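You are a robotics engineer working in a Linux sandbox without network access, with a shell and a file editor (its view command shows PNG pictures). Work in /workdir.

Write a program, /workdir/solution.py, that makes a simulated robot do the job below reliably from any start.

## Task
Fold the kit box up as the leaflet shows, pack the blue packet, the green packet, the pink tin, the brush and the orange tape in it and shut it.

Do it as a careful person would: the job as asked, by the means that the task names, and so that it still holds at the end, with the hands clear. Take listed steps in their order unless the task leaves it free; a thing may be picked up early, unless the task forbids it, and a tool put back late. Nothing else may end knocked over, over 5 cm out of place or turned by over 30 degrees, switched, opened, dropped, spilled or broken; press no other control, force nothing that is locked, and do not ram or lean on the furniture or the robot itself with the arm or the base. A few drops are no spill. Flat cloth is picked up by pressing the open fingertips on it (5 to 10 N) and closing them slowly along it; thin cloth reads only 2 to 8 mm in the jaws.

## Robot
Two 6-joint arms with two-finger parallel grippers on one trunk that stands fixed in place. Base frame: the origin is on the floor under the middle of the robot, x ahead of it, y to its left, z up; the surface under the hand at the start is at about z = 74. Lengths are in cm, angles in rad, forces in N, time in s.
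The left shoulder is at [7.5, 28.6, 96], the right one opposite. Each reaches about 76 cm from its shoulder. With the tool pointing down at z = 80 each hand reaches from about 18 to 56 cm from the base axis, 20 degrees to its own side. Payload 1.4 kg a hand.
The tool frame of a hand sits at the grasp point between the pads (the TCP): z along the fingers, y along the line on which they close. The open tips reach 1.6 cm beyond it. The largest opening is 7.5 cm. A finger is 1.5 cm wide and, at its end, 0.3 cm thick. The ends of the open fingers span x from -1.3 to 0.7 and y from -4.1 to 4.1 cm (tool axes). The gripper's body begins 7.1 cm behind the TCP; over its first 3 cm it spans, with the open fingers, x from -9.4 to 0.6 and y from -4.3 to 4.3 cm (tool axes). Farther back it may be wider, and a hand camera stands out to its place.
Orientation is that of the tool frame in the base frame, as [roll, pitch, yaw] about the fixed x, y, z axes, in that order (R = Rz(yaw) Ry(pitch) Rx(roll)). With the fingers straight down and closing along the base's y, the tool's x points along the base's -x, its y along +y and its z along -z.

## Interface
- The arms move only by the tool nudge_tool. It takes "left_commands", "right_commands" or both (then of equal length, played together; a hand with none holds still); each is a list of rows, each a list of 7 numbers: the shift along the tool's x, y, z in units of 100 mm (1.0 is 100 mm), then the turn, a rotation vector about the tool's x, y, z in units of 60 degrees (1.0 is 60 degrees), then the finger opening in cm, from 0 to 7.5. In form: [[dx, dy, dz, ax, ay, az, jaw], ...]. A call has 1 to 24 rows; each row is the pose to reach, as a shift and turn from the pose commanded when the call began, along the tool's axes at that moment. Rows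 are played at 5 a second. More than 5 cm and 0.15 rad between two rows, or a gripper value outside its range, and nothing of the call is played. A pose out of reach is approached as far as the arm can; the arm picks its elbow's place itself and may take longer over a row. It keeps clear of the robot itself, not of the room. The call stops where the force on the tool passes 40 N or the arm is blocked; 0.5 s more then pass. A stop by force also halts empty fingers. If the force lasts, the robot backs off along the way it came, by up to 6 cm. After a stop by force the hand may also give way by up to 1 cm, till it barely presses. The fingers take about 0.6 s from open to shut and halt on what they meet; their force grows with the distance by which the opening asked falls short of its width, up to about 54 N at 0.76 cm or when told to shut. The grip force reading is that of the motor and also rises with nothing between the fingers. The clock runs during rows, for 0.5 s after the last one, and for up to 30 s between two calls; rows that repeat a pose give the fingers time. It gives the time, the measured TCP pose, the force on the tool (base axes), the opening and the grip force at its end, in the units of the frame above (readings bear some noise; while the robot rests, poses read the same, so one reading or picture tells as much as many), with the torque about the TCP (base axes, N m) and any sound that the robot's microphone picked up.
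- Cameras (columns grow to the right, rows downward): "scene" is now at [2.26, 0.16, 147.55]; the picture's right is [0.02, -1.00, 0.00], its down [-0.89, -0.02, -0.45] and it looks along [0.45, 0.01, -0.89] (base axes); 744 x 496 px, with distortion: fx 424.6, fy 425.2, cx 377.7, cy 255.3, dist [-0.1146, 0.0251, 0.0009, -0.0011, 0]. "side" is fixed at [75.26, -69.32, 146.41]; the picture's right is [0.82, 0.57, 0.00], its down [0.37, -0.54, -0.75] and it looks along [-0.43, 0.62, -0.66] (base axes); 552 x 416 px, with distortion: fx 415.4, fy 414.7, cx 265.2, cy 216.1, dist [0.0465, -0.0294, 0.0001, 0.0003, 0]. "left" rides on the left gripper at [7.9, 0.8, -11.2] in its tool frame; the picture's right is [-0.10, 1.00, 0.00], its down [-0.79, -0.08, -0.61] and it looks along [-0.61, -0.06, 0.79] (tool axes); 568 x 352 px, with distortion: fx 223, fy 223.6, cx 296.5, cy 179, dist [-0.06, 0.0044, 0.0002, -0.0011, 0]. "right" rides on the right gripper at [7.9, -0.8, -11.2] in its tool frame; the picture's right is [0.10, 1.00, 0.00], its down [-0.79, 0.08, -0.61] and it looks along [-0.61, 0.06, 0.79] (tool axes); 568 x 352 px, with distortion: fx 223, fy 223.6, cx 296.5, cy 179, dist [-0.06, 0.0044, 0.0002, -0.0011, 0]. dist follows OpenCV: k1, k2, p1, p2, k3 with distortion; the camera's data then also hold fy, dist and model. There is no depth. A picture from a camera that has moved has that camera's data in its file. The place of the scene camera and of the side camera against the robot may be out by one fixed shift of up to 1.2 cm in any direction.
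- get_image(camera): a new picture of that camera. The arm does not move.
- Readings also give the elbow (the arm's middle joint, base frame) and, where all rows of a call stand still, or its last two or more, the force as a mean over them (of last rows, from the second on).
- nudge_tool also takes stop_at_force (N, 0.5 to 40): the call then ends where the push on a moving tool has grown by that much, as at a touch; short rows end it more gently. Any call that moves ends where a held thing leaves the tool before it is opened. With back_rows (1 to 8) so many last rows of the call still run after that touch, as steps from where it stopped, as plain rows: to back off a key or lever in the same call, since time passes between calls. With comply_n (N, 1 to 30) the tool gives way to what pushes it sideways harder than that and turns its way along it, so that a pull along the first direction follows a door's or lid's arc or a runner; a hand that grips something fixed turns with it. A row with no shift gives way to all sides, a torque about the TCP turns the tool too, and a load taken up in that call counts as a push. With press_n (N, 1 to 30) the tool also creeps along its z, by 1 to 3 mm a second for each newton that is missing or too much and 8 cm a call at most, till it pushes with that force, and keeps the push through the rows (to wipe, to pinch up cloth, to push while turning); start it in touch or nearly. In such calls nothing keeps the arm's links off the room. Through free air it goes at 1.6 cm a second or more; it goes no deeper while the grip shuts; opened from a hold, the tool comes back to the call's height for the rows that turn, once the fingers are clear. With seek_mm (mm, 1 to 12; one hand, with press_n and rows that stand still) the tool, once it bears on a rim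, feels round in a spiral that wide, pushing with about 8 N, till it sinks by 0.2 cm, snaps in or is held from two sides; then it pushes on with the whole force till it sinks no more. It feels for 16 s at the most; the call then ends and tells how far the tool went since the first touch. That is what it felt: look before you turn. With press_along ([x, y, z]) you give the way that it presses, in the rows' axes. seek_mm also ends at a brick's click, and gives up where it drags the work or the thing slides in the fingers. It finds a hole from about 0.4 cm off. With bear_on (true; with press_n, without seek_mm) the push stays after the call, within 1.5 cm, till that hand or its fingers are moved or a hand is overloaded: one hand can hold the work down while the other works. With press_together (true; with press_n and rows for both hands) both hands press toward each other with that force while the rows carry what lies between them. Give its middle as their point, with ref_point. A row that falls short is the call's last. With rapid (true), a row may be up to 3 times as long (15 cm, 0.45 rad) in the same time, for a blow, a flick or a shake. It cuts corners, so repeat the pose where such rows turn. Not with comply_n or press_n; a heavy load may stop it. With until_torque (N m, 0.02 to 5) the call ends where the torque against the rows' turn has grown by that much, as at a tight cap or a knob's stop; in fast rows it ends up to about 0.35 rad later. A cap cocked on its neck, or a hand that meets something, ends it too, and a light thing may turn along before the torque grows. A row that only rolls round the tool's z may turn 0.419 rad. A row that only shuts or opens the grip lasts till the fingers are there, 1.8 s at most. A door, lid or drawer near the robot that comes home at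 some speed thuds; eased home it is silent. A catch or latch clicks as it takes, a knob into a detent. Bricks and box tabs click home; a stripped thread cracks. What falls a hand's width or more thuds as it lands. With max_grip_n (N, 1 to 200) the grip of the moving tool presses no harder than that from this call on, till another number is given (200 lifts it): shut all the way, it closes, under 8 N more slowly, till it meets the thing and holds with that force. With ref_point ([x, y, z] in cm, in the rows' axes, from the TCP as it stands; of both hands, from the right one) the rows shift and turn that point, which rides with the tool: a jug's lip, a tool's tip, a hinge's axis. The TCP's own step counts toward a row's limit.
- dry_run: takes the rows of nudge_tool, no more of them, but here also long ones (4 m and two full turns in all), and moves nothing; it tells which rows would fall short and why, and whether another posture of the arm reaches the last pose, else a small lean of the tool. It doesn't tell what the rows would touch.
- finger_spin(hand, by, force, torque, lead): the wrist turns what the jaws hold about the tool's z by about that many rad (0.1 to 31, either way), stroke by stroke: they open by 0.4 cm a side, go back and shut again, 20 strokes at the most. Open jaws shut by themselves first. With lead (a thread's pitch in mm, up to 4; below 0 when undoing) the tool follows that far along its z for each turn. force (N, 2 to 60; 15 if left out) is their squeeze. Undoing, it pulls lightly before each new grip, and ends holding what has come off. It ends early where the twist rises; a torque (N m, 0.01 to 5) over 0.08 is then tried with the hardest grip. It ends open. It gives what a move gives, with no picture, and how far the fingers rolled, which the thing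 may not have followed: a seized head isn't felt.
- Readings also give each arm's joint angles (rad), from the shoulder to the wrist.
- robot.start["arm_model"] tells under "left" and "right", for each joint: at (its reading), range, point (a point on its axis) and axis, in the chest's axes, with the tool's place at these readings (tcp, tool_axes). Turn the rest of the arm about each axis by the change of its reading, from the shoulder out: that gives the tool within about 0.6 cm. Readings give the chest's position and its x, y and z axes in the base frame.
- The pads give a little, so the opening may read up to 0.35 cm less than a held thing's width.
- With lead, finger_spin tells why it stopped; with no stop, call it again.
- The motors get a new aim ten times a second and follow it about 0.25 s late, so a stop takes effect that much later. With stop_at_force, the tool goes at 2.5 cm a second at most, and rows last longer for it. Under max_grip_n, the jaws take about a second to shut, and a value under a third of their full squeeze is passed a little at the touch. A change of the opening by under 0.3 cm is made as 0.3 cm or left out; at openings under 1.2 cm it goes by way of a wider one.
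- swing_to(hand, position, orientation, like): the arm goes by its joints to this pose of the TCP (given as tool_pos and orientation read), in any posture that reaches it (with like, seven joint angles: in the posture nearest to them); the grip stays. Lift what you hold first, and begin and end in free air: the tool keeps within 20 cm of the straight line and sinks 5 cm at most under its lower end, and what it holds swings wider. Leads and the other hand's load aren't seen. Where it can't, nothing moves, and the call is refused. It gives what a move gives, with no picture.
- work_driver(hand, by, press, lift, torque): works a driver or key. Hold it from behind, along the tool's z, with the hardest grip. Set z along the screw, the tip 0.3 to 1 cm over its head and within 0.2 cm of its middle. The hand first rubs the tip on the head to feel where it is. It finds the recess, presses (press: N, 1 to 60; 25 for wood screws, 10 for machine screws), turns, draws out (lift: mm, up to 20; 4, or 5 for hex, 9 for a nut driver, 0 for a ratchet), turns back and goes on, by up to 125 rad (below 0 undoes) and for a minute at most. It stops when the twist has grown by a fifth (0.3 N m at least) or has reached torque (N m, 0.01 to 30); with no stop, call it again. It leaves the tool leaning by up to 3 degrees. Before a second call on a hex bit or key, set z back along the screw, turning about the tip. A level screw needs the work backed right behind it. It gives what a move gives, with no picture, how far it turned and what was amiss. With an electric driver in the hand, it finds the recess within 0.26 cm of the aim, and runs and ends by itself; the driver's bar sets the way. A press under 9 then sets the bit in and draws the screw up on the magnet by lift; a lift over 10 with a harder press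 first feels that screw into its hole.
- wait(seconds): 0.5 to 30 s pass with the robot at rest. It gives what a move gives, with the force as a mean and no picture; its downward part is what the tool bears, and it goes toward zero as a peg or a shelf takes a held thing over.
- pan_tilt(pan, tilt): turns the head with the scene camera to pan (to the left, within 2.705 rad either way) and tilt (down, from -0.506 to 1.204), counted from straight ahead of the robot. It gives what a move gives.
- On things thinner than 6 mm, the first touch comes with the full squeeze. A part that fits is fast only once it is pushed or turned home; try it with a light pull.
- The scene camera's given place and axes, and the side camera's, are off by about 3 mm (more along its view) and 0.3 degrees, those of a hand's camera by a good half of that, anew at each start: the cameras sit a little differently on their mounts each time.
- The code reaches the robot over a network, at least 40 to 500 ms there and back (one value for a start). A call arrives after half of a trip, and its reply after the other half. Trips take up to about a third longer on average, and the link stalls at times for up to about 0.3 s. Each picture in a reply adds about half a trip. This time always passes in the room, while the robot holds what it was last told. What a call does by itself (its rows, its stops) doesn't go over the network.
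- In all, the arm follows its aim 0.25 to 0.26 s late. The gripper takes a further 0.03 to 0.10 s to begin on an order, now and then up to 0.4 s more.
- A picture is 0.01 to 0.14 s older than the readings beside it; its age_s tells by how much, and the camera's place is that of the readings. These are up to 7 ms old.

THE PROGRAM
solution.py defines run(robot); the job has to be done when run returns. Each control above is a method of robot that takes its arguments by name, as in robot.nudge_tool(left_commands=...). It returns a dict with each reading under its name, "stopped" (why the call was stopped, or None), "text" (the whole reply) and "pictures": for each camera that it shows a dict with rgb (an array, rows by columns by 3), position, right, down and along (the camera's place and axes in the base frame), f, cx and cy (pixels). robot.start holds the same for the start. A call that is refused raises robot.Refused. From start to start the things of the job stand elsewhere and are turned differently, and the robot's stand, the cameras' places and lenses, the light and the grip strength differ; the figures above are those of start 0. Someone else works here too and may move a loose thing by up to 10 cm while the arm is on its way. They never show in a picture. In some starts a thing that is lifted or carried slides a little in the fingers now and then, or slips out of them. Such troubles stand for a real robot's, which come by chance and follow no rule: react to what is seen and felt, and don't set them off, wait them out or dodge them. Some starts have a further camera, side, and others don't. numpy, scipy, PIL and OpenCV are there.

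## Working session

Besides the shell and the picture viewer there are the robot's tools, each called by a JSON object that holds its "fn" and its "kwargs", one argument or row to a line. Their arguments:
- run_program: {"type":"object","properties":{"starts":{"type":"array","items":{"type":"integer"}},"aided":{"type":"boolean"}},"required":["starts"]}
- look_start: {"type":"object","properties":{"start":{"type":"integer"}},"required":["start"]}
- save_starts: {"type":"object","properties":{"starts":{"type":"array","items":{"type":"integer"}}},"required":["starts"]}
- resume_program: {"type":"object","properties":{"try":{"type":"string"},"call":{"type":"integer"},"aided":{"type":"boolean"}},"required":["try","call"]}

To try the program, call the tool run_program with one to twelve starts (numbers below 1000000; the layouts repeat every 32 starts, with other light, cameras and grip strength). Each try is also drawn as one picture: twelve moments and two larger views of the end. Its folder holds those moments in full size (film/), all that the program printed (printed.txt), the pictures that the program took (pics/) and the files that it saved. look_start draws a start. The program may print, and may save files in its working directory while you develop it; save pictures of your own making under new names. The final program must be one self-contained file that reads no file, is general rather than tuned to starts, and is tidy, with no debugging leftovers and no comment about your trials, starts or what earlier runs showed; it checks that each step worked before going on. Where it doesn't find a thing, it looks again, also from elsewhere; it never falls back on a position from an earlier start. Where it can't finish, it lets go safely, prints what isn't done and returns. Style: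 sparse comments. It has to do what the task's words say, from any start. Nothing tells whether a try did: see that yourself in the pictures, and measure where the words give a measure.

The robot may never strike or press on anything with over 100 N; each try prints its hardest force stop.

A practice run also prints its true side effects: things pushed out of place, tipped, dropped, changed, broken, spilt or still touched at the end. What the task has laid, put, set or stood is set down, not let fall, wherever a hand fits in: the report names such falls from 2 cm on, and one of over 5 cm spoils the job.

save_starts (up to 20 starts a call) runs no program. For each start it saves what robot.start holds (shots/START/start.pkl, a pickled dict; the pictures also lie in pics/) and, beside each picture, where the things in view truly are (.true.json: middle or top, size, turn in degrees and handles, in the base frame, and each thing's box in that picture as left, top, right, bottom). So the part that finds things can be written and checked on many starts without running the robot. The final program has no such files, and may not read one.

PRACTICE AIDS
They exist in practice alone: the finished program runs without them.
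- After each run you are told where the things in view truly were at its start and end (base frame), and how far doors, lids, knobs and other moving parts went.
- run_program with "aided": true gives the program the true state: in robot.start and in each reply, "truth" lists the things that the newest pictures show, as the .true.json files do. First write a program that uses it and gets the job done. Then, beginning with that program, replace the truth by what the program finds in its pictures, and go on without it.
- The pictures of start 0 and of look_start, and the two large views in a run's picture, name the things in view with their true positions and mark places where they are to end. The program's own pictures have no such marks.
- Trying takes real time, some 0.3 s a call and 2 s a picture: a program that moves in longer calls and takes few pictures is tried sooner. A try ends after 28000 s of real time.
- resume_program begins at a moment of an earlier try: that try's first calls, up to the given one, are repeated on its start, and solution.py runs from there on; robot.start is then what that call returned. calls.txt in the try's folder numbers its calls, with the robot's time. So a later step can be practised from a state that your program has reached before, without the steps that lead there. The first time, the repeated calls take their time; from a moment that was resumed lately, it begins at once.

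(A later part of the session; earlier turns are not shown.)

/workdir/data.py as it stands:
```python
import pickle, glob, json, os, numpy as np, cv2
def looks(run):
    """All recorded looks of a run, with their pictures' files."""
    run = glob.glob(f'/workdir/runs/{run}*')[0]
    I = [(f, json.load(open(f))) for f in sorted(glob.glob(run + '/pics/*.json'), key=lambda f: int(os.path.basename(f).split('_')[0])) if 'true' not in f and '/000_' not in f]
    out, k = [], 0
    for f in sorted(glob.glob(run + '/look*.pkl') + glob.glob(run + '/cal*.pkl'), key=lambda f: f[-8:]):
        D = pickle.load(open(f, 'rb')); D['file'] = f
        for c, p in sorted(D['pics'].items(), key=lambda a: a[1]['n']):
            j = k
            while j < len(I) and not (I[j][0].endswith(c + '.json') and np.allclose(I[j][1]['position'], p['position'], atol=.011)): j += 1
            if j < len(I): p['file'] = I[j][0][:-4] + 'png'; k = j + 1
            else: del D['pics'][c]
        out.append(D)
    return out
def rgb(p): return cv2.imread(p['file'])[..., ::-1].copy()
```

```bash
cd /workdir; cat src/f_eyes.py; cat src/e_rig.py
```

```text
# ---------------------------------------------------------------- watching the box

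MOUNT = np.r_[[.13] * 3, [.17 * DEG] * 3]
UNKNOWN = np.r_[[DEG] * 6, [.6] * 3, [.3 * DEG] * 3, [2 * DEG] * 6, MOUNT, [2 * DEG] * 6, MOUNT]
UNSTEADY = np.r_[vec(.1, .1, .1, .3, .3, .3) * DEG, MOUNT / 6]
GROUPS = [['side+'], ['side-'], ['front', 'top', 'inner'], ['back', 'lid'], ['wing+'], ['wing-'], ['flap']] + [[n] for n in NAMES if 'ear' in n]
FIXED = .1                                               # the doubt, in degrees, about a crease that cannot move


def least(name):
    return -50 if 'ear' in name else -10 if name in ('back', 'lid') else -2


class Eyes(Rig):
    """Keeps the box's pose and angles, and the errors of the cameras and joints, fitted to the pictures."""

    def __init__(self, robot):
        super().__init__(robot)
        self.tally = {camera: np.zeros((160, 160)) for camera in CAMERAS}
        self.error, self.spread = np.zeros(36), np.diag(UNKNOWN ** 2)
        self.doubt, self.pressed = dict.fromkeys(PANELS, FIXED), set()

    def view(self, camera, reply=None):
        reply = reply or self.robot.get_image(camera=camera)
        picture, self.clicked = reply['pictures'][camera], self.clicked or 'click' in reply.get('text', '')
        return View(camera, picture, self.arms, self.tally[camera], self.error.reshape(3, 12)[CAMERAS.index(camera)])

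    def expect(self, name, angle, doubt=15.):
        self.box.angle[name], self.doubt[name] = angle, doubt

    def probes(self, view):
        """Points that should look like card (1) or not (-1), on the panels whose angles are sure."""
        sure = ~KIN[[self.doubt[name] > (3 if name in ('back', 'lid') else 8) for name in NAMES]].any(0)
        outline = Outline(view, self.box.pose, self.box.angles(), np.flatnonzero(sure[OWNER])[::2])
        point, normal, free = outline.point[0], outline.normal[0], outline.free[0]
        points = [point[~free][::2]] + [point[free] + k * normal[free] for k in (-.3, -1.2, .3, 1.2)]
        return np.vstack(points), np.repeat((.6, 1, 1, -1, -1), [len(p) for p in points])

    def locate(self, views, shift):
        """Search for the box's pose within about so many cm; gives how well the best one fits."""
        probes = [(view, self.box.local(points), signs) for view in views for points, signs in [self.probes(view)]]
        spread, old = shift * vec(1, 1, .04), self.box.pose

        def score(poses):
            return sum(view.likeness(placed(points, poses), 0) @ signs for view, points, signs in probes) - dot(*[(poses - old) / spread] * 2)

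        crowd = old + spread * self.random.normal(size=(int(150 * shift), 3))
        self.box.pose, best = search(score, np.vstack([old, crowd]), spread * .8 / shift ** .5, self.random)
        return best

    def align(self, view):
        """A first guess of the errors of a hand that is not calibrated yet."""
        (points, signs), own = self.probes(view), np.repeat(CAMERAS, 12) == view.camera
        root = np.linalg.cholesky(self.spread[own][:, own])

        def score(draws):
            twist = draws @ (view.twists @ root).T
            return view.likeness((points - view.C - twist[:, None, :3]) @ rotv(twist[:, 3:]) + view.C, 0) @ signs - dot(draws, draws) / 2

        return own * np.tile(root @ search(score, self.random.normal(size=(600, 12)), .5, self.random, 8)[0], 3)

    def scan(self, views, group, expected):
        """Try other angles for a group of creases; gives how far that changed them."""
        index, doubt = [NAMES.index(name) for name in group], np.array([self.doubt[name] for name in group])
        old, chosen = self.box.angles(), np.flatnonzero(KIN[index[0]][OWNER])[::2]
        low, high = least(group[0]), 112

        def score(values):
            angles = np.repeat(old, len(values), 0)
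            angles[:, index] = values
            far = dot(*[(values - expected[index]) / np.maximum(doubt, 4)] * 2)
            return (sum(Outline(view, self.box.pose, angles, chosen).support(2 if view.arm else 1) for view in views)
                    - 4 * np.log(1 + far / 2) - 99 * ((values < low) | (values > high)).any(1))

        if len(group) == 1:
            crowd, rounds = np.arange(low, high, 3.)[:, None], 1
        else:
            draws = self.random.normal(size=(300 if doubt.max() > 5 else 60, len(group)))
            draws[::2] *= 2.5
            crowd, rounds = np.clip(expected[index] + np.maximum(doubt, 3) * draws, low, high), 3
        best = search(score, np.vstack([old[0, index], crowd]), 3., self.random, rounds)[0]
        self.box.angle.update(zip(group, best))
        return abs(best - old[0, index]).max()

    def refine(self, views, angles, guess):
        """Fit everything to the edges; also gives the share of the box's contour that is seen where it should be."""
        n, noise = len(NAMES), np.zeros(12 * len(views))
        x, mean = np.r_[self.box.pose, guess, self.box.angles()[0], noise], np.r_[self.box.pose, self.error, angles, noise]
        doubt = np.maximum(list(self.doubt.values()), np.minimum(abs(self.box.angles()[0] - angles), 10))
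        known = np.diag(np.r_[.7, .7, .03, UNKNOWN, doubt, np.tile(UNSTEADY, len(views))] ** -2.)
        known[3:39, 3:39] = np.linalg.inv(self.spread)
        for reach in (5, 4, 3, 2):
            angles, rows = x[None, 39:39 + n], []
            R, t = (a[0] for a in stacked_frames(x[:3], angles))
            axes, creases = turned(R, [p.axis for p in PANELS.values()]), turned(R, [p.crease for p in PANELS.values()]) + t
            for k, view in enumerate(views):
                lasting, passing = 3 + 12 * CAMERAS.index(view.camera) + np.arange(12), 39 + n + 12 * k + np.arange(12)
                view.place(x[lasting] + x[passing])
                outline = Outline(view, x[:3], angles)
                (offset, clarity), point, normal = outline.offsets(reach + 2 * bool(view.arm)), outline.point[0], outline.normal[0]
                J, contour = np.zeros((len(point), len(x))), outline.free[0] & ~HINGED
                J[:, :3] = np.c_[normal[:, :2], cross(point - vec(*x[:2], 0), normal)[:, 2]]
                J[:, lasting] = J[:, passing] = -np.c_[normal, cross(point - view.C, normal)] @ view.twists
                J[:, 40:39 + n] = (dot(cross(axes, point[:, None] - creases), normal[:, None]) * KIN.T[OWNER])[:, 1:] * DEG
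                sigma = np.hypot(outline.scale[0], np.where(contour, .06, .13))
                rows.append((J / sigma[:, None], offset / sigma, clarity, contour))
            J, offset, clarity, contour = (np.concatenate(a) for a in zip(*rows))
            step = np.zeros(len(x))
            for width in np.maximum(reach / vec(1.5, 2.5, 3.5), 1.2):
                weight = .4 * np.clip(clarity, 0, 1.5) * (clarity > .15) / (1 + ((offset - J @ step) / width) ** 2) ** 2
                total = known + J.T @ (J * weight[:, None])
                step = np.linalg.solve(total, J.T @ (weight * offset) - known @ (x - mean))
            x = x + step
        seen = contour & (abs(clarity) > .3)
        return x, np.linalg.inv(total), ((clarity > .3) & (abs(offset - J @ step) < 2))[seen].sum() / (seen.sum() + 5)

    def fit(self, views, shift, learn=False):
        """Update the box, and if wanted the errors, from pictures; gives whether they agree with the result."""
        pose, angles, guess = self.box.pose, self.box.angles()[0], self.error
        self.locate(views[:1] if learn else views, shift)
        for view in views[1:] if learn else ():
            guess = guess + self.align(view)
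        free = [name for name in NAMES if self.doubt[name] > FIXED]
        for again in range(3):
            groups = [[name for name in group if name in free] for group in GROUPS]
            change = max([self.scan(views, group, angles) for group in groups if group], default=0)
            if again and change < 7:
                break
            x, spread, share = self.refine(views, angles, guess)
            self.box.pose = x[:3]
            self.box.angle.update({name: x[39 + NAMES.index(name)] for name in free})
        self.log('share', None, share)
        if share < .6:
            self.box.pose, self.box.angle = pose, dict(zip(NAMES, angles))
            return False
        for name in free:
            i = 39 + NAMES.index(name)
            self.expect(name, np.clip(x[i], least(name), 115), spread[i, i] ** .5 + FIXED)
        if learn:
            self.error, self.spread = x[3:39], spread[3:39, 3:39]
            for arm, error in zip(self.arms.values(), self.error.reshape(3, 12)[1:, :6]):
                arm.way, arm.offset = arm.way + error - arm.offset, error
        return True

    def glance(self, hand=None, shift=1.5, learn=False):
        """Look with the head and a hand; gives whether the box was made out."""
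        self.doubt = {name: np.hypot(doubt, 1.5 * (doubt > FIXED)) for name, doubt in self.doubt.items()}
        self.views = [self.view(camera) for camera in ('scene', hand) if camera]
        if not (self.fit(self.views, shift, learn) or self.fit(self.views, 7, learn)):
            return False
        self.room.items.update(self.room.spot(self.views[0], self.box, self.random))
        return True

    def look(self, hand=None, shift=1.5):
        if not self.glance(hand, shift):
            raise Trouble('the box is not seen where it should be')

    def viewpoint(self, arm, target, tilt=.3, roll=0.):
        """Take a hand to about the target, its camera looking outward from there."""
        shoulder = vec(6, 30 * arm.side, target[2])
        out, (back, up, share) = unit(target - shoulder), grid((0, 3, 6, 10, 15), (0, 3, 7), (1, .5))
        R = rotv(cross(out, EZ) * tilt) @ spin(EZ, roll * share * arm.side) @ frame(-EZ, -out)
        stroke = Stroke([key(target - along(back, out) + along(up, EZ), R, 3.)], (back + up) / 4 - share)
        self.begin(self.choose(stroke, self.obstacles(), hands=[arm.name]))

    def stand_back(self):
        for arm in sorted(self.arms.values(), key=lambda arm: -arm.planned()[0][2]):
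            self.park(arm)

    def review(self):
        """Look from wherever it takes to make out the box again."""
        self.stand_back()
        if self.glance(shift=6):
            return
        self.doubt = {name: 20. if doubt > FIXED else doubt for name, doubt in self.doubt.items()}
        for arm in self.arms.values():
            self.viewpoint(arm, vec(self.box.pose[0] - 6, self.box.pose[1] + 10 * arm.side, TABLE + 18))
            if self.glance(arm.name, 4):
                return

    def find_blank(self):
        self.room.survey(self.view('scene', self.robot.start), self.random)
        self.stand_back()
        for pan, tilt in ((0, 1.07), (0, .9), (.3, 1.07), (-.3, 1.07)):
            self.robot.pan_tilt(pan=pan, tilt=tilt)
            view, guesses = self.view('scene'), []
            for x, y, yaw in zip(*grid([43], (-12, 12), (0, np.pi))):
                self.box = Box((x, y, yaw))
                guesses.append((self.locate([view], 9), tuple(self.box.pose)))
            self.box = Box(max(guesses)[1])
            if self.room.survey(view, self.random) and self.glance(learn=True):
                return
        raise Trouble('the blank and the leaflet are not found')

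    def calibrate(self):
        """Both hands look at the flat blank from several sides, which shows the errors of their joints."""
        for arm in self.arms.values():
            good = 0
            for x, y, z, tilt, roll in ((-4, 16, 16, .2, 0), (-6, 13, 12, .3, 1.1), (6, 14, 14, .6, -.9), (-8, 18, 10, 0, -.5),
                                        (-10, -3, 12, .3, .6), (-2, 3, 11, .5, -.4), (-8, 8, 18, .1, .3), (0, 10, 15, .3, -.2)):
                if good < 6:
                    try:
                        self.viewpoint(arm, self.box.world(8 * EY) + vec(x, y * arm.side, z), tilt, roll)
                        good += self.glance(arm.name, learn=True)
                    except self.troubles:
                        self.withdraw(arm)
            if good < 3:
                raise Trouble(f'the {arm.name} camera does not make out the blank')

# ---------------------------------------------------------------- moving

def badness(margins):
    return np.exp(-margins.clip(-20)).sum(1) + 25 * (margins.min(1) < 0)


class Plan:
    """The alternative of a stroke that a hand is to play."""

    def __init__(self, arm, stroke, i, score, margin):
        self.arm, self.hand, self.stroke = arm, arm.name, stroke.only([i])
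        self.keys, self.index, self.score, self.margin = stroke.keys(i), stroke.index[i], score, margin

    def balls(self):
        return self.stroke.balls(self.arm.side)[0]


class Rig:
    """Both arms: playing waypoints, choosing among strokes and travelling clear of things."""

    def __init__(self, robot):
        self.robot, self.troubles = robot, (Trouble, robot.Refused, np.linalg.LinAlgError)
        self.arms = {hand: Arm(hand, robot.start) for hand in HANDS}
        self.room, self.box = Room(), None
        self.random = np.random.default_rng(0)
        self.clicked, self.last, self.failures, self.cramped = False, None, [], False

    def note(self, reply):
        for arm in self.arms.values():
            arm.read(reply)
        self.clicked |= 'click' in reply['text']
        return reply

    def play(self, arm, aims, jaws, hold=1, may_slip=0, **options):
        rows = []
        for aim, last, jaw in zip(aims, [arm.cmd] + aims, jaws):
            (p0, R0), (p1, R1) = arm.fk(last)[:2], arm.fk(aim)[:2]
            n = int(max(norm(p1 - p0) / 4.5, norm(logr(R0.T @ R1)) / .135)) + 1
            rows += [(last + (aim - last) * i / n, float(np.clip(jaw, 0, 7.5))) for i in range(1, n + 1)]
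        rows += rows[-1:] * hold
        for i in range(0, len(rows), 24):
            (p0, R0), commands = arm.aim, []
            for arm.cmd, arm.jaw in rows[i:i + 24]:
                p, R = arm.aim = arm.fk(arm.cmd)[:2]
                commands.append([*(R0.T @ (p - p0) / 10), *(logr(R0.T @ R) / (60 * DEG)), arm.jaw])
            reply = self.note(self.robot.nudge_tool(**{arm.name + '_commands': commands}, **options))
            slip = re.search(r'row (\d+).*left the tool', reply['stopped'] or '')
            if slip and may_slip:
                other, rest = self.arms[OTHER[arm.name]], rows[min(i + int(slip[1]), len(rows) - 1):]
                holding = other.cmd
                for each in self.arms.values():
                    each.cmd, each.aim = each.q, each.fk(each.q)[:2]
                self.play(other, [holding], [other.jaw], 0, may_slip - 1)
                return self.play(arm, *map(list, zip(*rest)), 0, may_slip - 1, **options)
            if reply['stopped']:
                for each in self.arms.values():
                    each.lose_track(each.q)
                raise Trouble(f"the {arm.name} arm {reply['stopped']}")
            short = re.search(r'out of reach[^:]*: row (\d+)', reply['text'])
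            if short:
                arm.lose_track(rows[i + int(short[1]) - 1][0])
                raise Trouble(f'the {arm.name} arm fell short')

    def move(self, arm, keys, step=2., **options):
        """Go through waypoints in straight lines."""
        theta, (p0, R0), push0, jaw0 = arm.way, arm.planned(), arm.force, arm.jaw
        track, jaws = [], []
        for p, R, jaw, force, moment in keys:
            push, turn = np.r_[force, moment], logr(R0.T @ R)
            n = int(max(norm(p - p0) / step, norm(turn) / min(.11, step * .06), norm(force - push0[:3]) / 4)) + 1
            for t in np.arange(1, n + 1) / n:
                Rt = R0 @ rotv(turn * t)
                theta = arm.ik(p0 + (p - p0) * t - Rt @ TIP, Rt, theta)[0]
                track.append((theta, push0 + (push - push0) * t))
                jaws.append(jaw0 + (jaw - jaw0) * t if jaw > 0 else 0.)
            p0, R0, push0, jaw0 = p, R, push, jaw
        self.play(arm, arm.commands(track), jaws, **options)

    def settle(self, arm, waypoint, bias, limit):
        """Go to a waypoint against an unknown load; gives how far beyond it the arm had to aim."""
        for again in range(4):
            self.move(arm, [key(waypoint[0] + bias, *waypoint[1:])], step=1.)
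            better = np.clip(bias + waypoint[0] - arm.pose()[0], -limit, limit)
            if norm(better - bias) < .25:
                break
            bias = better
        return bias

    def touch(self, arm, tip, R, jaw):
        """Feel for the table and lift just clear of it; gives how much higher than expected it was met."""
        for level in (.4, 0, -.4, -.8, -1.2):
            self.move(arm, [key(tip + level * EZ, R, jaw)], step=.25)
            met = arm.pose()[0]
            if met[2] > tip[2] + level + .3 or arm.felt()[2] < -7:
                break
        self.move(arm, [key(met + .35 * EZ, R, jaw)])
        return met[2] - tip[2]

    def grip(self, arm, jaw, force=200, hold=2, may_slip=0):
        self.play(arm, [arm.cmd], [jaw], hold, may_slip, max_grip_n=force)
        return arm.width

    def obstacles(self, skip=()):
        points = [self.box.world(self.box.raised(skip))] if self.box else []
        return np.vstack(points + [self.room.loose(skip)])

    def shunned(self, hand, stroke):
        """What it costs each alternative to resemble one that has failed."""
        return sum(4 * np.exp(-norm(stroke.tip[:, 0] - f.keys[0][0]) / 4 - norm(norm(stroke.R[:, 0] - f.keys[0][1])) / .4)
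                   for f in self.failures if f.hand == hand)

    def choose(self, stroke, points=None, others=None, hands=HANDS, paired=False):
        """The best alternative of a stroke, by its margins to the arm's limits and to things."""
        best = None
        for hand in hands:
            arm, s = self.arms[hand], stroke
            tip, R, twist = strained(s.tip, s.R, s.force)
            q, spare = posture(arm.side, s.tip, s.R)[:2]
            jump = abs(np.diff(q, axis=1)).max((1, 2), initial=0)
            M = np.c_[np.minimum(spare, posture(arm.side, tip, R)[1]).min(1) - 1, (.22 - twist.max(1)) * 40, (1.3 - jump) * 6,
                      2 * floor_gap(s.tip, s.R, s.jaw).min(1), self.room.footing(s.tip, s.R, s.jaw, s.force)]
            cost = s.cost + self.shunned(hand, s)
            rank = badness(M) + cost
            order = np.argsort(rank)
            for first in range(0, len(order), 250):
                keep = order[first:first + 250]
                if best and rank[keep[0]] > min(best.score, 30):
                    break
                part = s.only(keep)
                balls = part.balls(arm.side)
                planned = balls[:, :s.tip.shape[1]]
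                margins = [M[keep], 2 * plate_gap(balls).min(1) - .4, self.room.gap(planned).min(1),
                           planned[..., len(BALLS):, 2].min((1, 2)) - TABLE - 5]
                if points is not None:
                    margins.append(2 * hand_gap(part.tip, part.R, part.jaw, points).min(1))
                if paired:
                    margins.append(np.min([arm_gap(balls[:, k], other) for k, other in enumerate(others[:s.tip.shape[1]])], 0) - 2.5)
                elif others is not None:
                    margins.append(arm_gap(balls, others).min(1) - 3)
                margins = np.column_stack(margins)
                score = badness(margins) + cost[keep]
                i = score.argmin()
                if best is None or score[i] < best.score:
                    best = Plan(arm, part, i, score[i], margins[i].min())
        return best

    def clearances(self, arm, q, jaw, points, carried):
        tip, R = tip_pose(arm.side, q)
        forearm = posture(arm.side, tip, R)[2]
        balls = covering(tip, R, jaw, forearm)
        low = np.minimum(floor_gap(tip, R, jaw), tip[..., 2] - abs(R[..., 2, 1]) * jaw / 2 - TABLE)
        gaps = [plate_gap(balls) + 1, self.room.gap(balls), arm_gap(balls, self.arms[OTHER[arm.name]].balls()) - 2,
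                low - 1 - carried, hand_gap(tip - carried * EZ, R, jaw, points), hand_gap(tip, R, jaw, points),
                np.maximum(norm(forearm[..., :2] - vec(2, 0)) - 12, 10 - forearm[..., 0]).min(-1)]
        return np.stack(gaps, -1)

    def travel(self, arm, goal, carried=0., speed=.13):
        """Go by the joints to a waypoint, round whatever is in the way."""
        if abs(arm.q - arm.cmd).max() > .08:
            self.regain(arm)
        tip, R, jaw = goal[:3]
        start, end = arm.way, arm.ik(tip - R @ TIP, R, posture(arm.side, tip, R)[0])[0]
        wide, points = max(jaw, arm.width), self.obstacles()
        ends = self.clearances(arm, np.array([start, end]), wide, points, carried)

        def samples(route):
            legs = [np.linspace(a, b, int(abs(b - a).max() / speed) + 2)[1:] for a, b in zip(route, route[1:])]
            return np.vstack(legs)

        def lifted(q, by):
            return q - by * vec(0, 1, 0, -.5, 0, 0)

        best = None
        for attempt in range(120):
            if attempt < 4:
                by = .12 * attempt
                route = [start, lifted(start, by), lifted(end, by), end] if by else [start, end]
            else:
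                noise = self.random.normal(size=(2, 6)) * vec(.2, .2, .2, .3, .3, .3) * min(2., attempt / 30)
                share = self.random.uniform(0, .4, 2)
                vias = np.array([start + (end - start) * share[0], end + (start - end) * share[1]])
                route = [start, *np.clip(lifted(vias, self.random.uniform(0, .45)) + noise, LOW + .1, HIGH - .1), end]
            q = samples(route)
            need = np.minimum.reduce([np.full((len(q), 1), 2.) + 0 * ends[0]] +
                                     [e - .2 + 3 * abs(q - at).max(1)[:, None] for e, at in zip(ends, (start, end))])
            slack = (self.clearances(arm, q, wide, points, carried) - need).min()
            if best is None or slack > best[0]:
                best = slack, q
            if slack > 0:
                break
        if best[0] < -1.2:
            raise Cramped(f'no free way for the {arm.name} arm')
        self.play(arm, arm.commands([(q, np.zeros(6)) for q in best[1]]), [jaw] * len(best[1]))

    def park(self, arm, others=None):
        """Draw an arm back, clear of where the other one is and is going."""
        turn, reach = grid((-10, 5, 20, 35, 50), (21, 26))
        out = along(np.cos(turn * DEG), EX) + along(arm.side * np.sin(turn * DEG), EY)
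        stroke = Stroke([key(vec(6, 30 * arm.side, 97) + along(reach, out), frame(.2 * out - EZ, -out), arm.jaw)],
                        cost=abs(turn - 35) / 50 + reach / 100)
        there = self.arms[OTHER[arm.name]].balls()
        plan = self.choose(stroke, others=there if others is None else np.vstack([there, others]), hands=[arm.name])
        if norm(arm.planned()[0] - plan.keys[0][0]) > 1:
            self.travel(arm, plan.keys[0])

    def begin(self, plan):
        self.park(self.arms[OTHER[plan.hand]], plan.balls())
        self.last = plan
        self.travel(plan.arm, plan.keys[0])

    def regain(self, arm):
        """Command the pose where the arm is, so that the commanded pose is known again."""
        q, (p, R) = arm.q.copy(), arm.fk(arm.q)[:2]
        self.note(self.robot.swing_to(hand=arm.name, position=list(p), like=list(np.insert(q, 2, 0)),
                                      orientation=list(Rotation.from_matrix(R).as_euler('xyz'))))
        arm.lose_track(q)
        arm.lost = False

    def withdraw(self, arm):
        """Let go, back away from the work and take up the thread after a stop."""
        for attempt in range(3):
            try:
                tip, R = arm.pose()
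                jaw = 7.5 if arm.width > .5 else 3.
                if tip[2] < TABLE + 20 and attempt < 2:
                    self.move(arm, [key(tip, R, arm.jaw)])
                    self.grip(arm, jaw)
                    back, up, inward = grid((0, 2, 4.5), (0, 3, 6), (0, 3, 6))
                    away = tip - along(back, R[:, 2])
                    end = away + along(up, EZ) + along(inward, unit((vec(6, 30 * arm.side, 0) - tip) * vec(1, 1, 0)))
                    stroke = Stroke([key(away, R, jaw), key(end, R, jaw)], cost=9 - back - .7 * up + .2 * inward)
                    self.move(arm, self.choose(stroke, others=self.arms[OTHER[arm.name]].balls(), hands=[arm.name]).keys)
                if arm.lost:
                    self.regain(arm)
                return
            except self.troubles:
                continue
```

```bash
cd /workdir; cat src/d_view.py src/d_box.py
```

```text
# ---------------------------------------------------------------- pictures

CAMERAS = ('scene', 'left', 'right')
TONES = np.array([(0, 0), (.17, -.27), (-.24, -.15)])    # grey, card, table, as log(red / green), log(blue / green)
SHROUD = np.vstack([BALLS + vec(0, 0, 0, .9, 0)] + [[0, .3 * s, 0, 2.1, .5 * s] for s in (1, -1)] + [[-4.4, 0, -8.6, 4.2, 0]])


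def smooth(image, width):
    return cv2.GaussianBlur(np.asarray(image, np.float32), (0, 0), width)


def pick(image, pixels):
    """The picture's values at an array of pixels; nil outside it."""
    flat = np.zeros((-(-pixels[..., 0].size // 2048) * 2048 or 2048, 2), np.float32)
    flat[:pixels[..., 0].size] = pixels.reshape(-1, 2)
    values = cv2.remap(image, flat.reshape(-1, 2048, 2), None, cv2.INTER_LINEAR).reshape(len(flat), -1)
    return values[:pixels[..., 0].size].reshape(pixels.shape[:-1] + image.shape[2:])


def search(score, crowd, jitter, random, rounds=7):
    """The parameters with the highest score, bred from a first crowd of guesses."""
    for k in range(rounds):
        scores = score(crowd)
        elite = crowd[np.argsort(-scores)[:12]]
        crowd = np.vstack([elite[:3], np.repeat(elite, 10, 0) + jitter * .65 ** k * random.normal(size=(10 * len(elite), len(elite[0])))])
    return elite[0], scores.max()


class View:
    """A picture as maps of brightness and of likeness to card and table, and where its camera was."""

    def __init__(self, camera, picture, arms, tally, error):
        self.camera, self.arm, self.dist = camera, arms.get(camera), np.array(picture['dist'], float)
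        self.K = np.array([[picture['f'], 0, picture['cx']], [0, picture['fy'], picture['cy']], [0, 0, 1]])
        R = Rotation.from_matrix(np.c_[picture['right'], picture['down'], picture['along']]).as_matrix()
        p, Q = self.arm.fk(self.arm.q)[:2] if self.arm else (np.zeros(3), np.eye(3))
        self.mount = Q.T @ R, Q.T @ (picture['position'] - p)
        self.q = self.arm and self.arm.true_q() - self.arm.offset
        self.place(error)

        logs = np.log(smooth(picture['rgb'], .7) + 4)
        tone, light = logs[..., ::2] - logs[..., 1:2], logs.mean(2)
        tally += np.histogram2d(*tone[::3, ::3][light[::3, ::3] > 3].T, 160, [(-.8, .8)] * 2)[0]
        density, shifts = np.log(smooth(tally / tally.sum(), 2) + 2e-5), np.array(grid(*[np.arange(-.25, .25, .005)] * 2)).T
        cast = shifts[pick(density, (shifts[:, None] + TONES)[..., ::-1] * 100 + 79.5).sum(1).argmax()]
        self.tone = (tone - cast).astype(np.float32)
        card, table = np.moveaxis(self.tone @ np.linalg.inv(TONES[1:]), -1, 0)
        grey = smooth(card + table, 1) < .5
        odd = smooth(np.maximum.reduce([-card, -table, card + table - 1.2]), 1) > .7
        self.robot = cv2.dilate((self.shrouded(arms.values(), light.shape) & grey).astype(np.uint8), np.ones((3, 3))) > 0
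        clear = cv2.erode((~self.robot & ~odd).astype(np.uint8), np.ones((3, 3)), borderValue=0)
        self.maps = np.dstack([card.clip(0, 1), table.clip(0, 1), light, clear]).astype(np.float32)

    def place(self, error):
        """Set the camera's pose, given the errors of the arm's six joints and of the mount."""
        p, R, P, A = self.arm.fk(self.q + error[:6]) if self.arm else (np.zeros(3), np.eye(3), 0, np.zeros((6, 3)))
        self.R, self.C = R @ rotv(error[9:]) @ self.mount[0], p + R @ (self.mount[1] + error[6:9])
        self.twists = np.c_[np.r_[cross(A, self.C - P).T, A.T], np.kron(np.eye(2), R)]

    def pixels(self, points):
        x, y, z = np.moveaxis((points - self.C) @ self.R, -1, 0)
        x, y, (k1, k2, p1, p2, k3) = x / z.clip(.5), y / z.clip(.5), self.dist
        r = np.minimum(x * x + y * y, 3.5)
        g = 1 + r * (k1 + r * (k2 + r * k3)) + 9 * (z < 1)
        bent = np.stack([x * g + 2 * p1 * x * y + p2 * (r + 2 * x * x), y * g + p1 * (r + 2 * y * y) + 2 * p2 * x * y], -1)
        return bent * self.K[[0, 1], [0, 1]] + self.K[:2, 2]

    def shrouded(self, arms, shape):
        """The pixels that may show the robot."""
        balls = [np.linspace((11, -35, 87, 6.5), (11, 35, 87, 6.5), 19)]
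        for arm in arms:
            tip, R = arm.pose()
            balls.append(np.c_[on_hand(SHROUD, tip, R, arm.width), SHROUD[:, 3]])
            joints = np.vstack([tip + R @ vec(-4.4, 0, -18), posture(arm.side, tip, R)[2], vec(6, 30 * arm.side, 96)])
            if arm is not self.arm:
                balls.append(np.pad(np.linspace(joints[:-1], joints[1:], 5).reshape(-1, 3), ((0, 0), (0, 1)), constant_values=7.))
        balls = np.vstack(balls)
        middle, radius = (balls[:, :3] - self.C) @ self.R, balls[:, 3]
        spare = np.sqrt(np.maximum(dot(middle, middle) - radius ** 2, 0))
        row, column = grid(range(2, shape[0], 4), range(2, shape[1], 4))
        rays = unit(np.c_[cv2.undistortPoints(np.c_[column, row][:, None], self.K, self.dist)[:, 0], np.ones(len(row))])
        hit = ((rays @ middle.T > spare) & (spare > 2)).any(1).reshape(len(range(2, shape[0], 4)), -1)
        return cv2.resize(hit.astype(np.uint8), shape[::-1]) > 0

    def likeness(self, points, kind):
        """From -1 to 1, how much these points look like card (0) or table (1); nil where they are hidden."""
        values = pick(self.maps, self.pixels(points))
        return (2 * values[..., kind] - 1) * values[..., 3]


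def outline_samples():
    """Points on the panels' edges: panel, place, outward direction, whether it is a crease."""
    rows = []
    for i, (name, panel) in enumerate(PANELS.items()):
        hinged = [p for n, p in PANELS.items() if p.parent and name in (n, p.parent)]
        for a, b in zip(panel.corners, np.roll(panel.corners, -1, 0)):
            for share in np.linspace(0, 1, 2 * int(norm(b - a) / .75) + 1)[1::2]:
                p = a + (b - a) * share
                if not (name == 'inner' and p[1] < -19.8 and 3.6 < abs(p[0]) < 7.8):
                    rows.append((i, p, cross(unit(b - a), EZ), any(abs((p - h.crease) @ h.out) < .01 and np.ptp((h.corners - p) @ h.axis)
                                                                   >= 2 * abs(((h.corners - p) @ h.axis)).max() - np.ptp(h.corners @ h.axis)
                                                                   for h in hinged)))
    return [np.array(column) for column in zip(*rows)]


NAMES = list(PANELS)
OWNER, SPOT, OUTWARD, HINGED = outline_samples()
KIN = np.array([[other in family(name) for other in NAMES] for name in NAMES])
FENCES = np.array([np.resize([np.r_[n[:2], -n @ a] for a, b in zip(p.corners, np.roll(p.corners, -1, 0))
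                              for n in [cross(unit(b - a), EZ)]], (6, 3)).T for p in PANELS.values()], np.float32)


def stacked_frames(pose, angles):
    """All panels' motions into the base frame, for an array of sets of angles."""
    frames, (Q, s) = panel_frames(dict(zip(NAMES, angles.T))), placement(pose)
    R = np.stack([np.broadcast_to(R, (len(angles), 3, 3)) for R, t in frames.values()], 1)
    t = np.stack([np.broadcast_to(t, (len(angles), 3)) for R, t in frames.values()], 1)
    return Q @ R, t @ Q.T + s


def first_hit(R, t, origin, points):
    """At what share of the way to each point its ray first meets a panel; infinite if it meets none."""
    start = ((origin - t)[..., None, :] @ R).astype(np.float32)
    ray = (points - origin)[:, None].astype(np.float32) @ R.astype(np.float32)
    share = (CARD / 2 - start[..., 2]) / (ray[..., 2] + 1e-9)
    where = start + share[..., None] * ray
    where[..., 2] = 1
    return np.where(((where @ FENCES).max(-1) < 0) & (share > 0), share, np.inf).min(1)


class Outline:
    """The box's edges as a view would show them, for an array of sets of angles."""

    def __init__(self, view, pose, angles, chosen=slice(None)):
        frames, hinged = stacked_frames(pose, angles), HINGED[chosen]
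        R, t = (a[:, OWNER[chosen]] for a in frames)
        point, out, face = turned(R, SPOT[chosen]) + t, turned(R, OUTWARD[chosen]), R[..., 2]
        face = along(-np.sign(dot(face, point - view.C)) * np.where((dot(out, point - view.C) < 0) & ~hinged, -1, 1), face)
        self.view, self.point = view, point + CARD / 2 * face
        ray = self.point - view.C
        across = cross(unit(ray), cross(out, face))
        self.normal = along(np.sign(dot(across, out + face)), unit(across + 1e-9))
        self.scale = np.maximum(ray @ view.R[:, 2], .5 * norm(ray)) / view.K[0, 0]
        hit = first_hit(*frames, view.C, self.point + along(.32 + self.scale, self.normal))
        self.free, self.hinged = np.isinf(hit), hinged
        self.weight = ((hit - 1) * norm(ray) > -.7) * np.minimum(1, 1.3 * norm(across)) * (self.free | ~hinged | (abs(face[..., 2]) > .95))

    def evidence(self, reach):
        """For each edge point and each offset of up to so many pixels: log odds of the edge lying there."""
        first = self.view.pixels(self.point)
        step = self.view.pixels(self.point + along(self.scale, self.normal)) - first
        profile = pick(self.view.maps, first[..., None, :] + np.arange(-reach - 3., reach + 4)[:, None] * step[..., None, :])

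        def at(kind, *offsets):
            return np.mean([profile[..., 3 + k:2 * reach + 4 + k, kind] for k in offsets], 0)

        inside, outside = at(0, -3, -2, -1), at(0, 1, 2, 3)
        contour = 3.5 * (inside - outside) - 1.3
        contrast = np.maximum(abs(at(2, -1, -2) - at(2, 1, 2)), 1.5 * (np.minimum(at(2, -3), at(2, 1, 2)) - at(2, -1)))
        groove = np.minimum(at(2, -3), at(2, 3)) - at(2, 0)
        within = np.where(self.hinged[:, None], groove.clip(0, .12) * 8 - .15, 1.8 * np.tanh(4 * contrast) - .4)
        within -= 2 * (np.minimum(inside, at(0, 2, 3)) < .4)
        return np.where(self.free[..., None], contour, within).clip(-1.5) * at(3, -3, 0, 3) ** 4 * self.weight[..., None]

    def support(self, reach):
        return (self.evidence(reach) - .4 * np.linspace(-1, 1, 2 * reach + 1) ** 2 * self.weight[..., None]).max(-1).sum(-1)

    def offsets(self, reach):
        """How far out each edge is seen, in cm, and how clearly."""
        evidence = self.evidence(reach)[0]
        i = (evidence - .7 * np.linspace(-1, 1, 2 * reach + 1) ** 2).argmax(1).clip(1, 2 * reach - 1)
        a, b, c = (evidence[np.arange(len(i)), i + k] for k in (-1, 0, 1))
        return (i - reach + np.clip((a - c) / np.minimum(2 * (a - 2 * b + c), -1e-6), -.7, .7)) * self.scale[0], b

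# ---------------------------------------------------------------- the box

# Box frame: u across, v from the front wall toward the lid, z up from the table.
CARD = .3


def sprung(angle):
    """Where a crease comes to rest after it was folded so far."""
    return .6 * (angle - 20)


def both_sides(half):
    return half + [(-u, v) for u, v in half[::-1]]


def panel_table():
    """name: parent, middle of the crease, outward direction, outline; all as the blank lies flat."""
    table = {
        'base': (None, (0, 0), (0, 1), both_sides([(10.15, -9.15), (10.15, 9.15)])),
        'front': ('base', (0, -9.15), (0, -1), both_sides([(10.2, -14.2), (10.2, -9.15)])),
        'top': ('front', (0, -14.2), (0, -1), both_sides([(9.85, -14.9), (9.85, -14.2)])),
        'inner': ('top', (0, -14.9), (0, -1), both_sides([(9.55, -19.82), (9.85, -14.9)])),
        'back': ('base', (0, 9.15), (0, 1), both_sides([(10.2, 9.15), (10.2, 14.2)])),
        'lid': ('back', (0, 14.2), (0, 1), both_sides([(9.7, 14.2), (9.7, 31.55)])),
        'flap': ('lid', (0, 31.55), (0, 1), both_sides([(9.4, 31.55), (8.15, 35.92)]))}
    ear = [(10.5, 8.8), (15.05, 8.8), (15.05, 12.8), (13.9, 14.7), (10.5, 14.7)]
    wing = [(9.7, 15.), (11.6, 16.05), (13.1, 18.), (14.05, 19.6), (14.05, 29.5), (9.7, 31.05)]
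    for s, tag in ((1, '+'), (-1, '-')):
        def mirrored(points, t=1):
            return [(s * u, t * v) for u, v in points][::s * t]
        table['side' + tag] = 'base', (10.15 * s, 0), (s, 0), mirrored([(10.15, -8.8), (15.2, -8.8), (15.2, 8.8), (10.15, 8.8)])
        table['front ear' + tag] = 'side' + tag, (12.8 * s, -8.8), (0, -1), mirrored(ear, -1)
        table['back ear' + tag] = 'side' + tag, (12.8 * s, 8.8), (0, 1), mirrored(ear)
        table['wing' + tag] = 'lid', (9.7 * s, 24.5), (s, 0), mirrored(wing)
    return table


class Panel:
    def __init__(self, parent, crease, out, outline):
        self.parent, self.crease, self.out = parent, vec(*crease, CARD / 2), vec(*out, 0)
        self.axis = cross(self.out, EZ)
        self.corners = np.array([(u, v, CARD / 2) for u, v in outline])
        self.length = ((self.corners - self.crease) @ self.out).max()
        self.rim = np.vstack([np.linspace(a, b, int(norm(b - a) / 1.2) + 1, endpoint=False)
                              for a, b in zip(self.corners, np.roll(self.corners, -1, 0))])


PANELS = {name: Panel(*row) for name, row in panel_table().items()}


def panel_frames(angle):
    """For each panel the motion (R, t) that takes it from lying flat to its place in the box frame."""
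    frames = {'base': (np.eye(3), np.zeros(3))}
    for name, panel in PANELS.items():
        if panel.parent:
            Q, (R, t) = rotv(along(angle[name] * DEG, panel.axis)), frames[panel.parent]
            frames[name] = R @ Q, t + turned(R, panel.crease - Q @ panel.crease)
    return frames


def placement(pose):
    return rotv(EZ * pose[2]), vec(pose[0], pose[1], TABLE)


def family(name):
    return [name] + [n for child, panel in PANELS.items() if panel.parent == name for n in family(child)]


class Box:
    def __init__(self, pose):
        self.pose = np.array(pose, float)
        self.angle = dict.fromkeys(PANELS, 0.)

    def angles(self):
        return np.array([list(self.angle.values())])

    def rims(self, skip=()):
        """Points on the panels' outlines, in the box frame."""
        return np.vstack([PANELS[n].rim[:0 if n in skip else None] @ R.T + t for n, (R, t) in panel_frames(self.angle).items()])

    def raised(self, skip=()):
        points = self.rims(skip)
        return points[points[:, 2] > 1.2]

    def world(self, points, pose=None):
        R, t = placement(self.pose if pose is None else pose)
        return points @ R.T + t

    def local(self, points):
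        R, t = placement(self.pose)
        return (points - t) @ R
```

```bash
cd /workdir; ls runs/133_start65 | grep look | tr '\n' ' '; cat /tmp/mt.py | head -40; python3 /tmp/mt.py 133_start65 a s:322 s:338 s:367 h:358
```

```text
look0005.pkl look0008.pkl look0011.pkl look0014.pkl look0017.pkl look0020.pkl look0023.pkl look0028.pkl look0031.pkl look0035.pkl look0038.pkl look0041.pkl look0044.pkl look0048.pkl look0058.pkl look0062.pkl look0074.pkl look0077.pkl look0084.pkl look0087.pkl look0097.pkl look0101.pkl look0113.pkl look0117.pkl look0121.pkl look0134.pkl look0137.pkl look0141.pkl look0146.pkl look0149.pkl look0162.pkl look0165.pkl look0169.pkl look0174.pkl look0179.pkl look0183.pkl look0188.pkl look0194.pkl look0204.pkl look0207.pkl look0215.pkl look0218.pkl look0223.pkl look0230.pkl look0235.pkl look0242.pkl look0246.pkl look0250.pkl look0256.pkl look0261.pkl look0268.pkl look0273.pkl look0277.pkl look0284.pkl look0289.pkl look0293.pkl look0300.pkl look0305.pkl look0312.pkl look0317.pkl look0321.pkl look0338.pkl look0342.pkl look0349.pkl look0352.pkl look0356.pkl look0367.pkl look0370.pkl look0374.pkl look0385.pkl look0389.pkl look0396.pkl look0399.pkl look0403.pkl look0414.pkl look0417.pkl look0421.pkl look0432.pkl look0435.pkl look0439.pkl look0450.pkl import sys,glob,cv2,numpy as np,pickle
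sys.path.insert(0,'/tmp'); sys.path.insert(0,'/workdir')
import data
run,out=sys.argv[1:3]; ims=[]
L={int(D['file'][-8:-4]):D for D in data.looks(run)}
for a in sys.argv[3:]:
    cam,n=a.split(':'); n=int(n); k=min(L,key=lambda k:abs(k-n)); P=L[k]['pics']
    c='scene' if cam=='s' else [c for c in P if c!='scene'][0]
    im=np.ascontiguousarray(data.rgb(P[c])[...,::-1]); im=cv2.resize(im,(744,496)); cv2.putText(im,f'{c} {k}',(5,15),0,.5,(0,0,255),1); ims.append(im)
while len(ims)%2: ims.append(ims[0]*0)
cv2.imwrite(f'/workdir/v/{out}.png',np.vstack([np.hstack(ims[i:i+2]) for i in range(0,len(ims),2)]))
```

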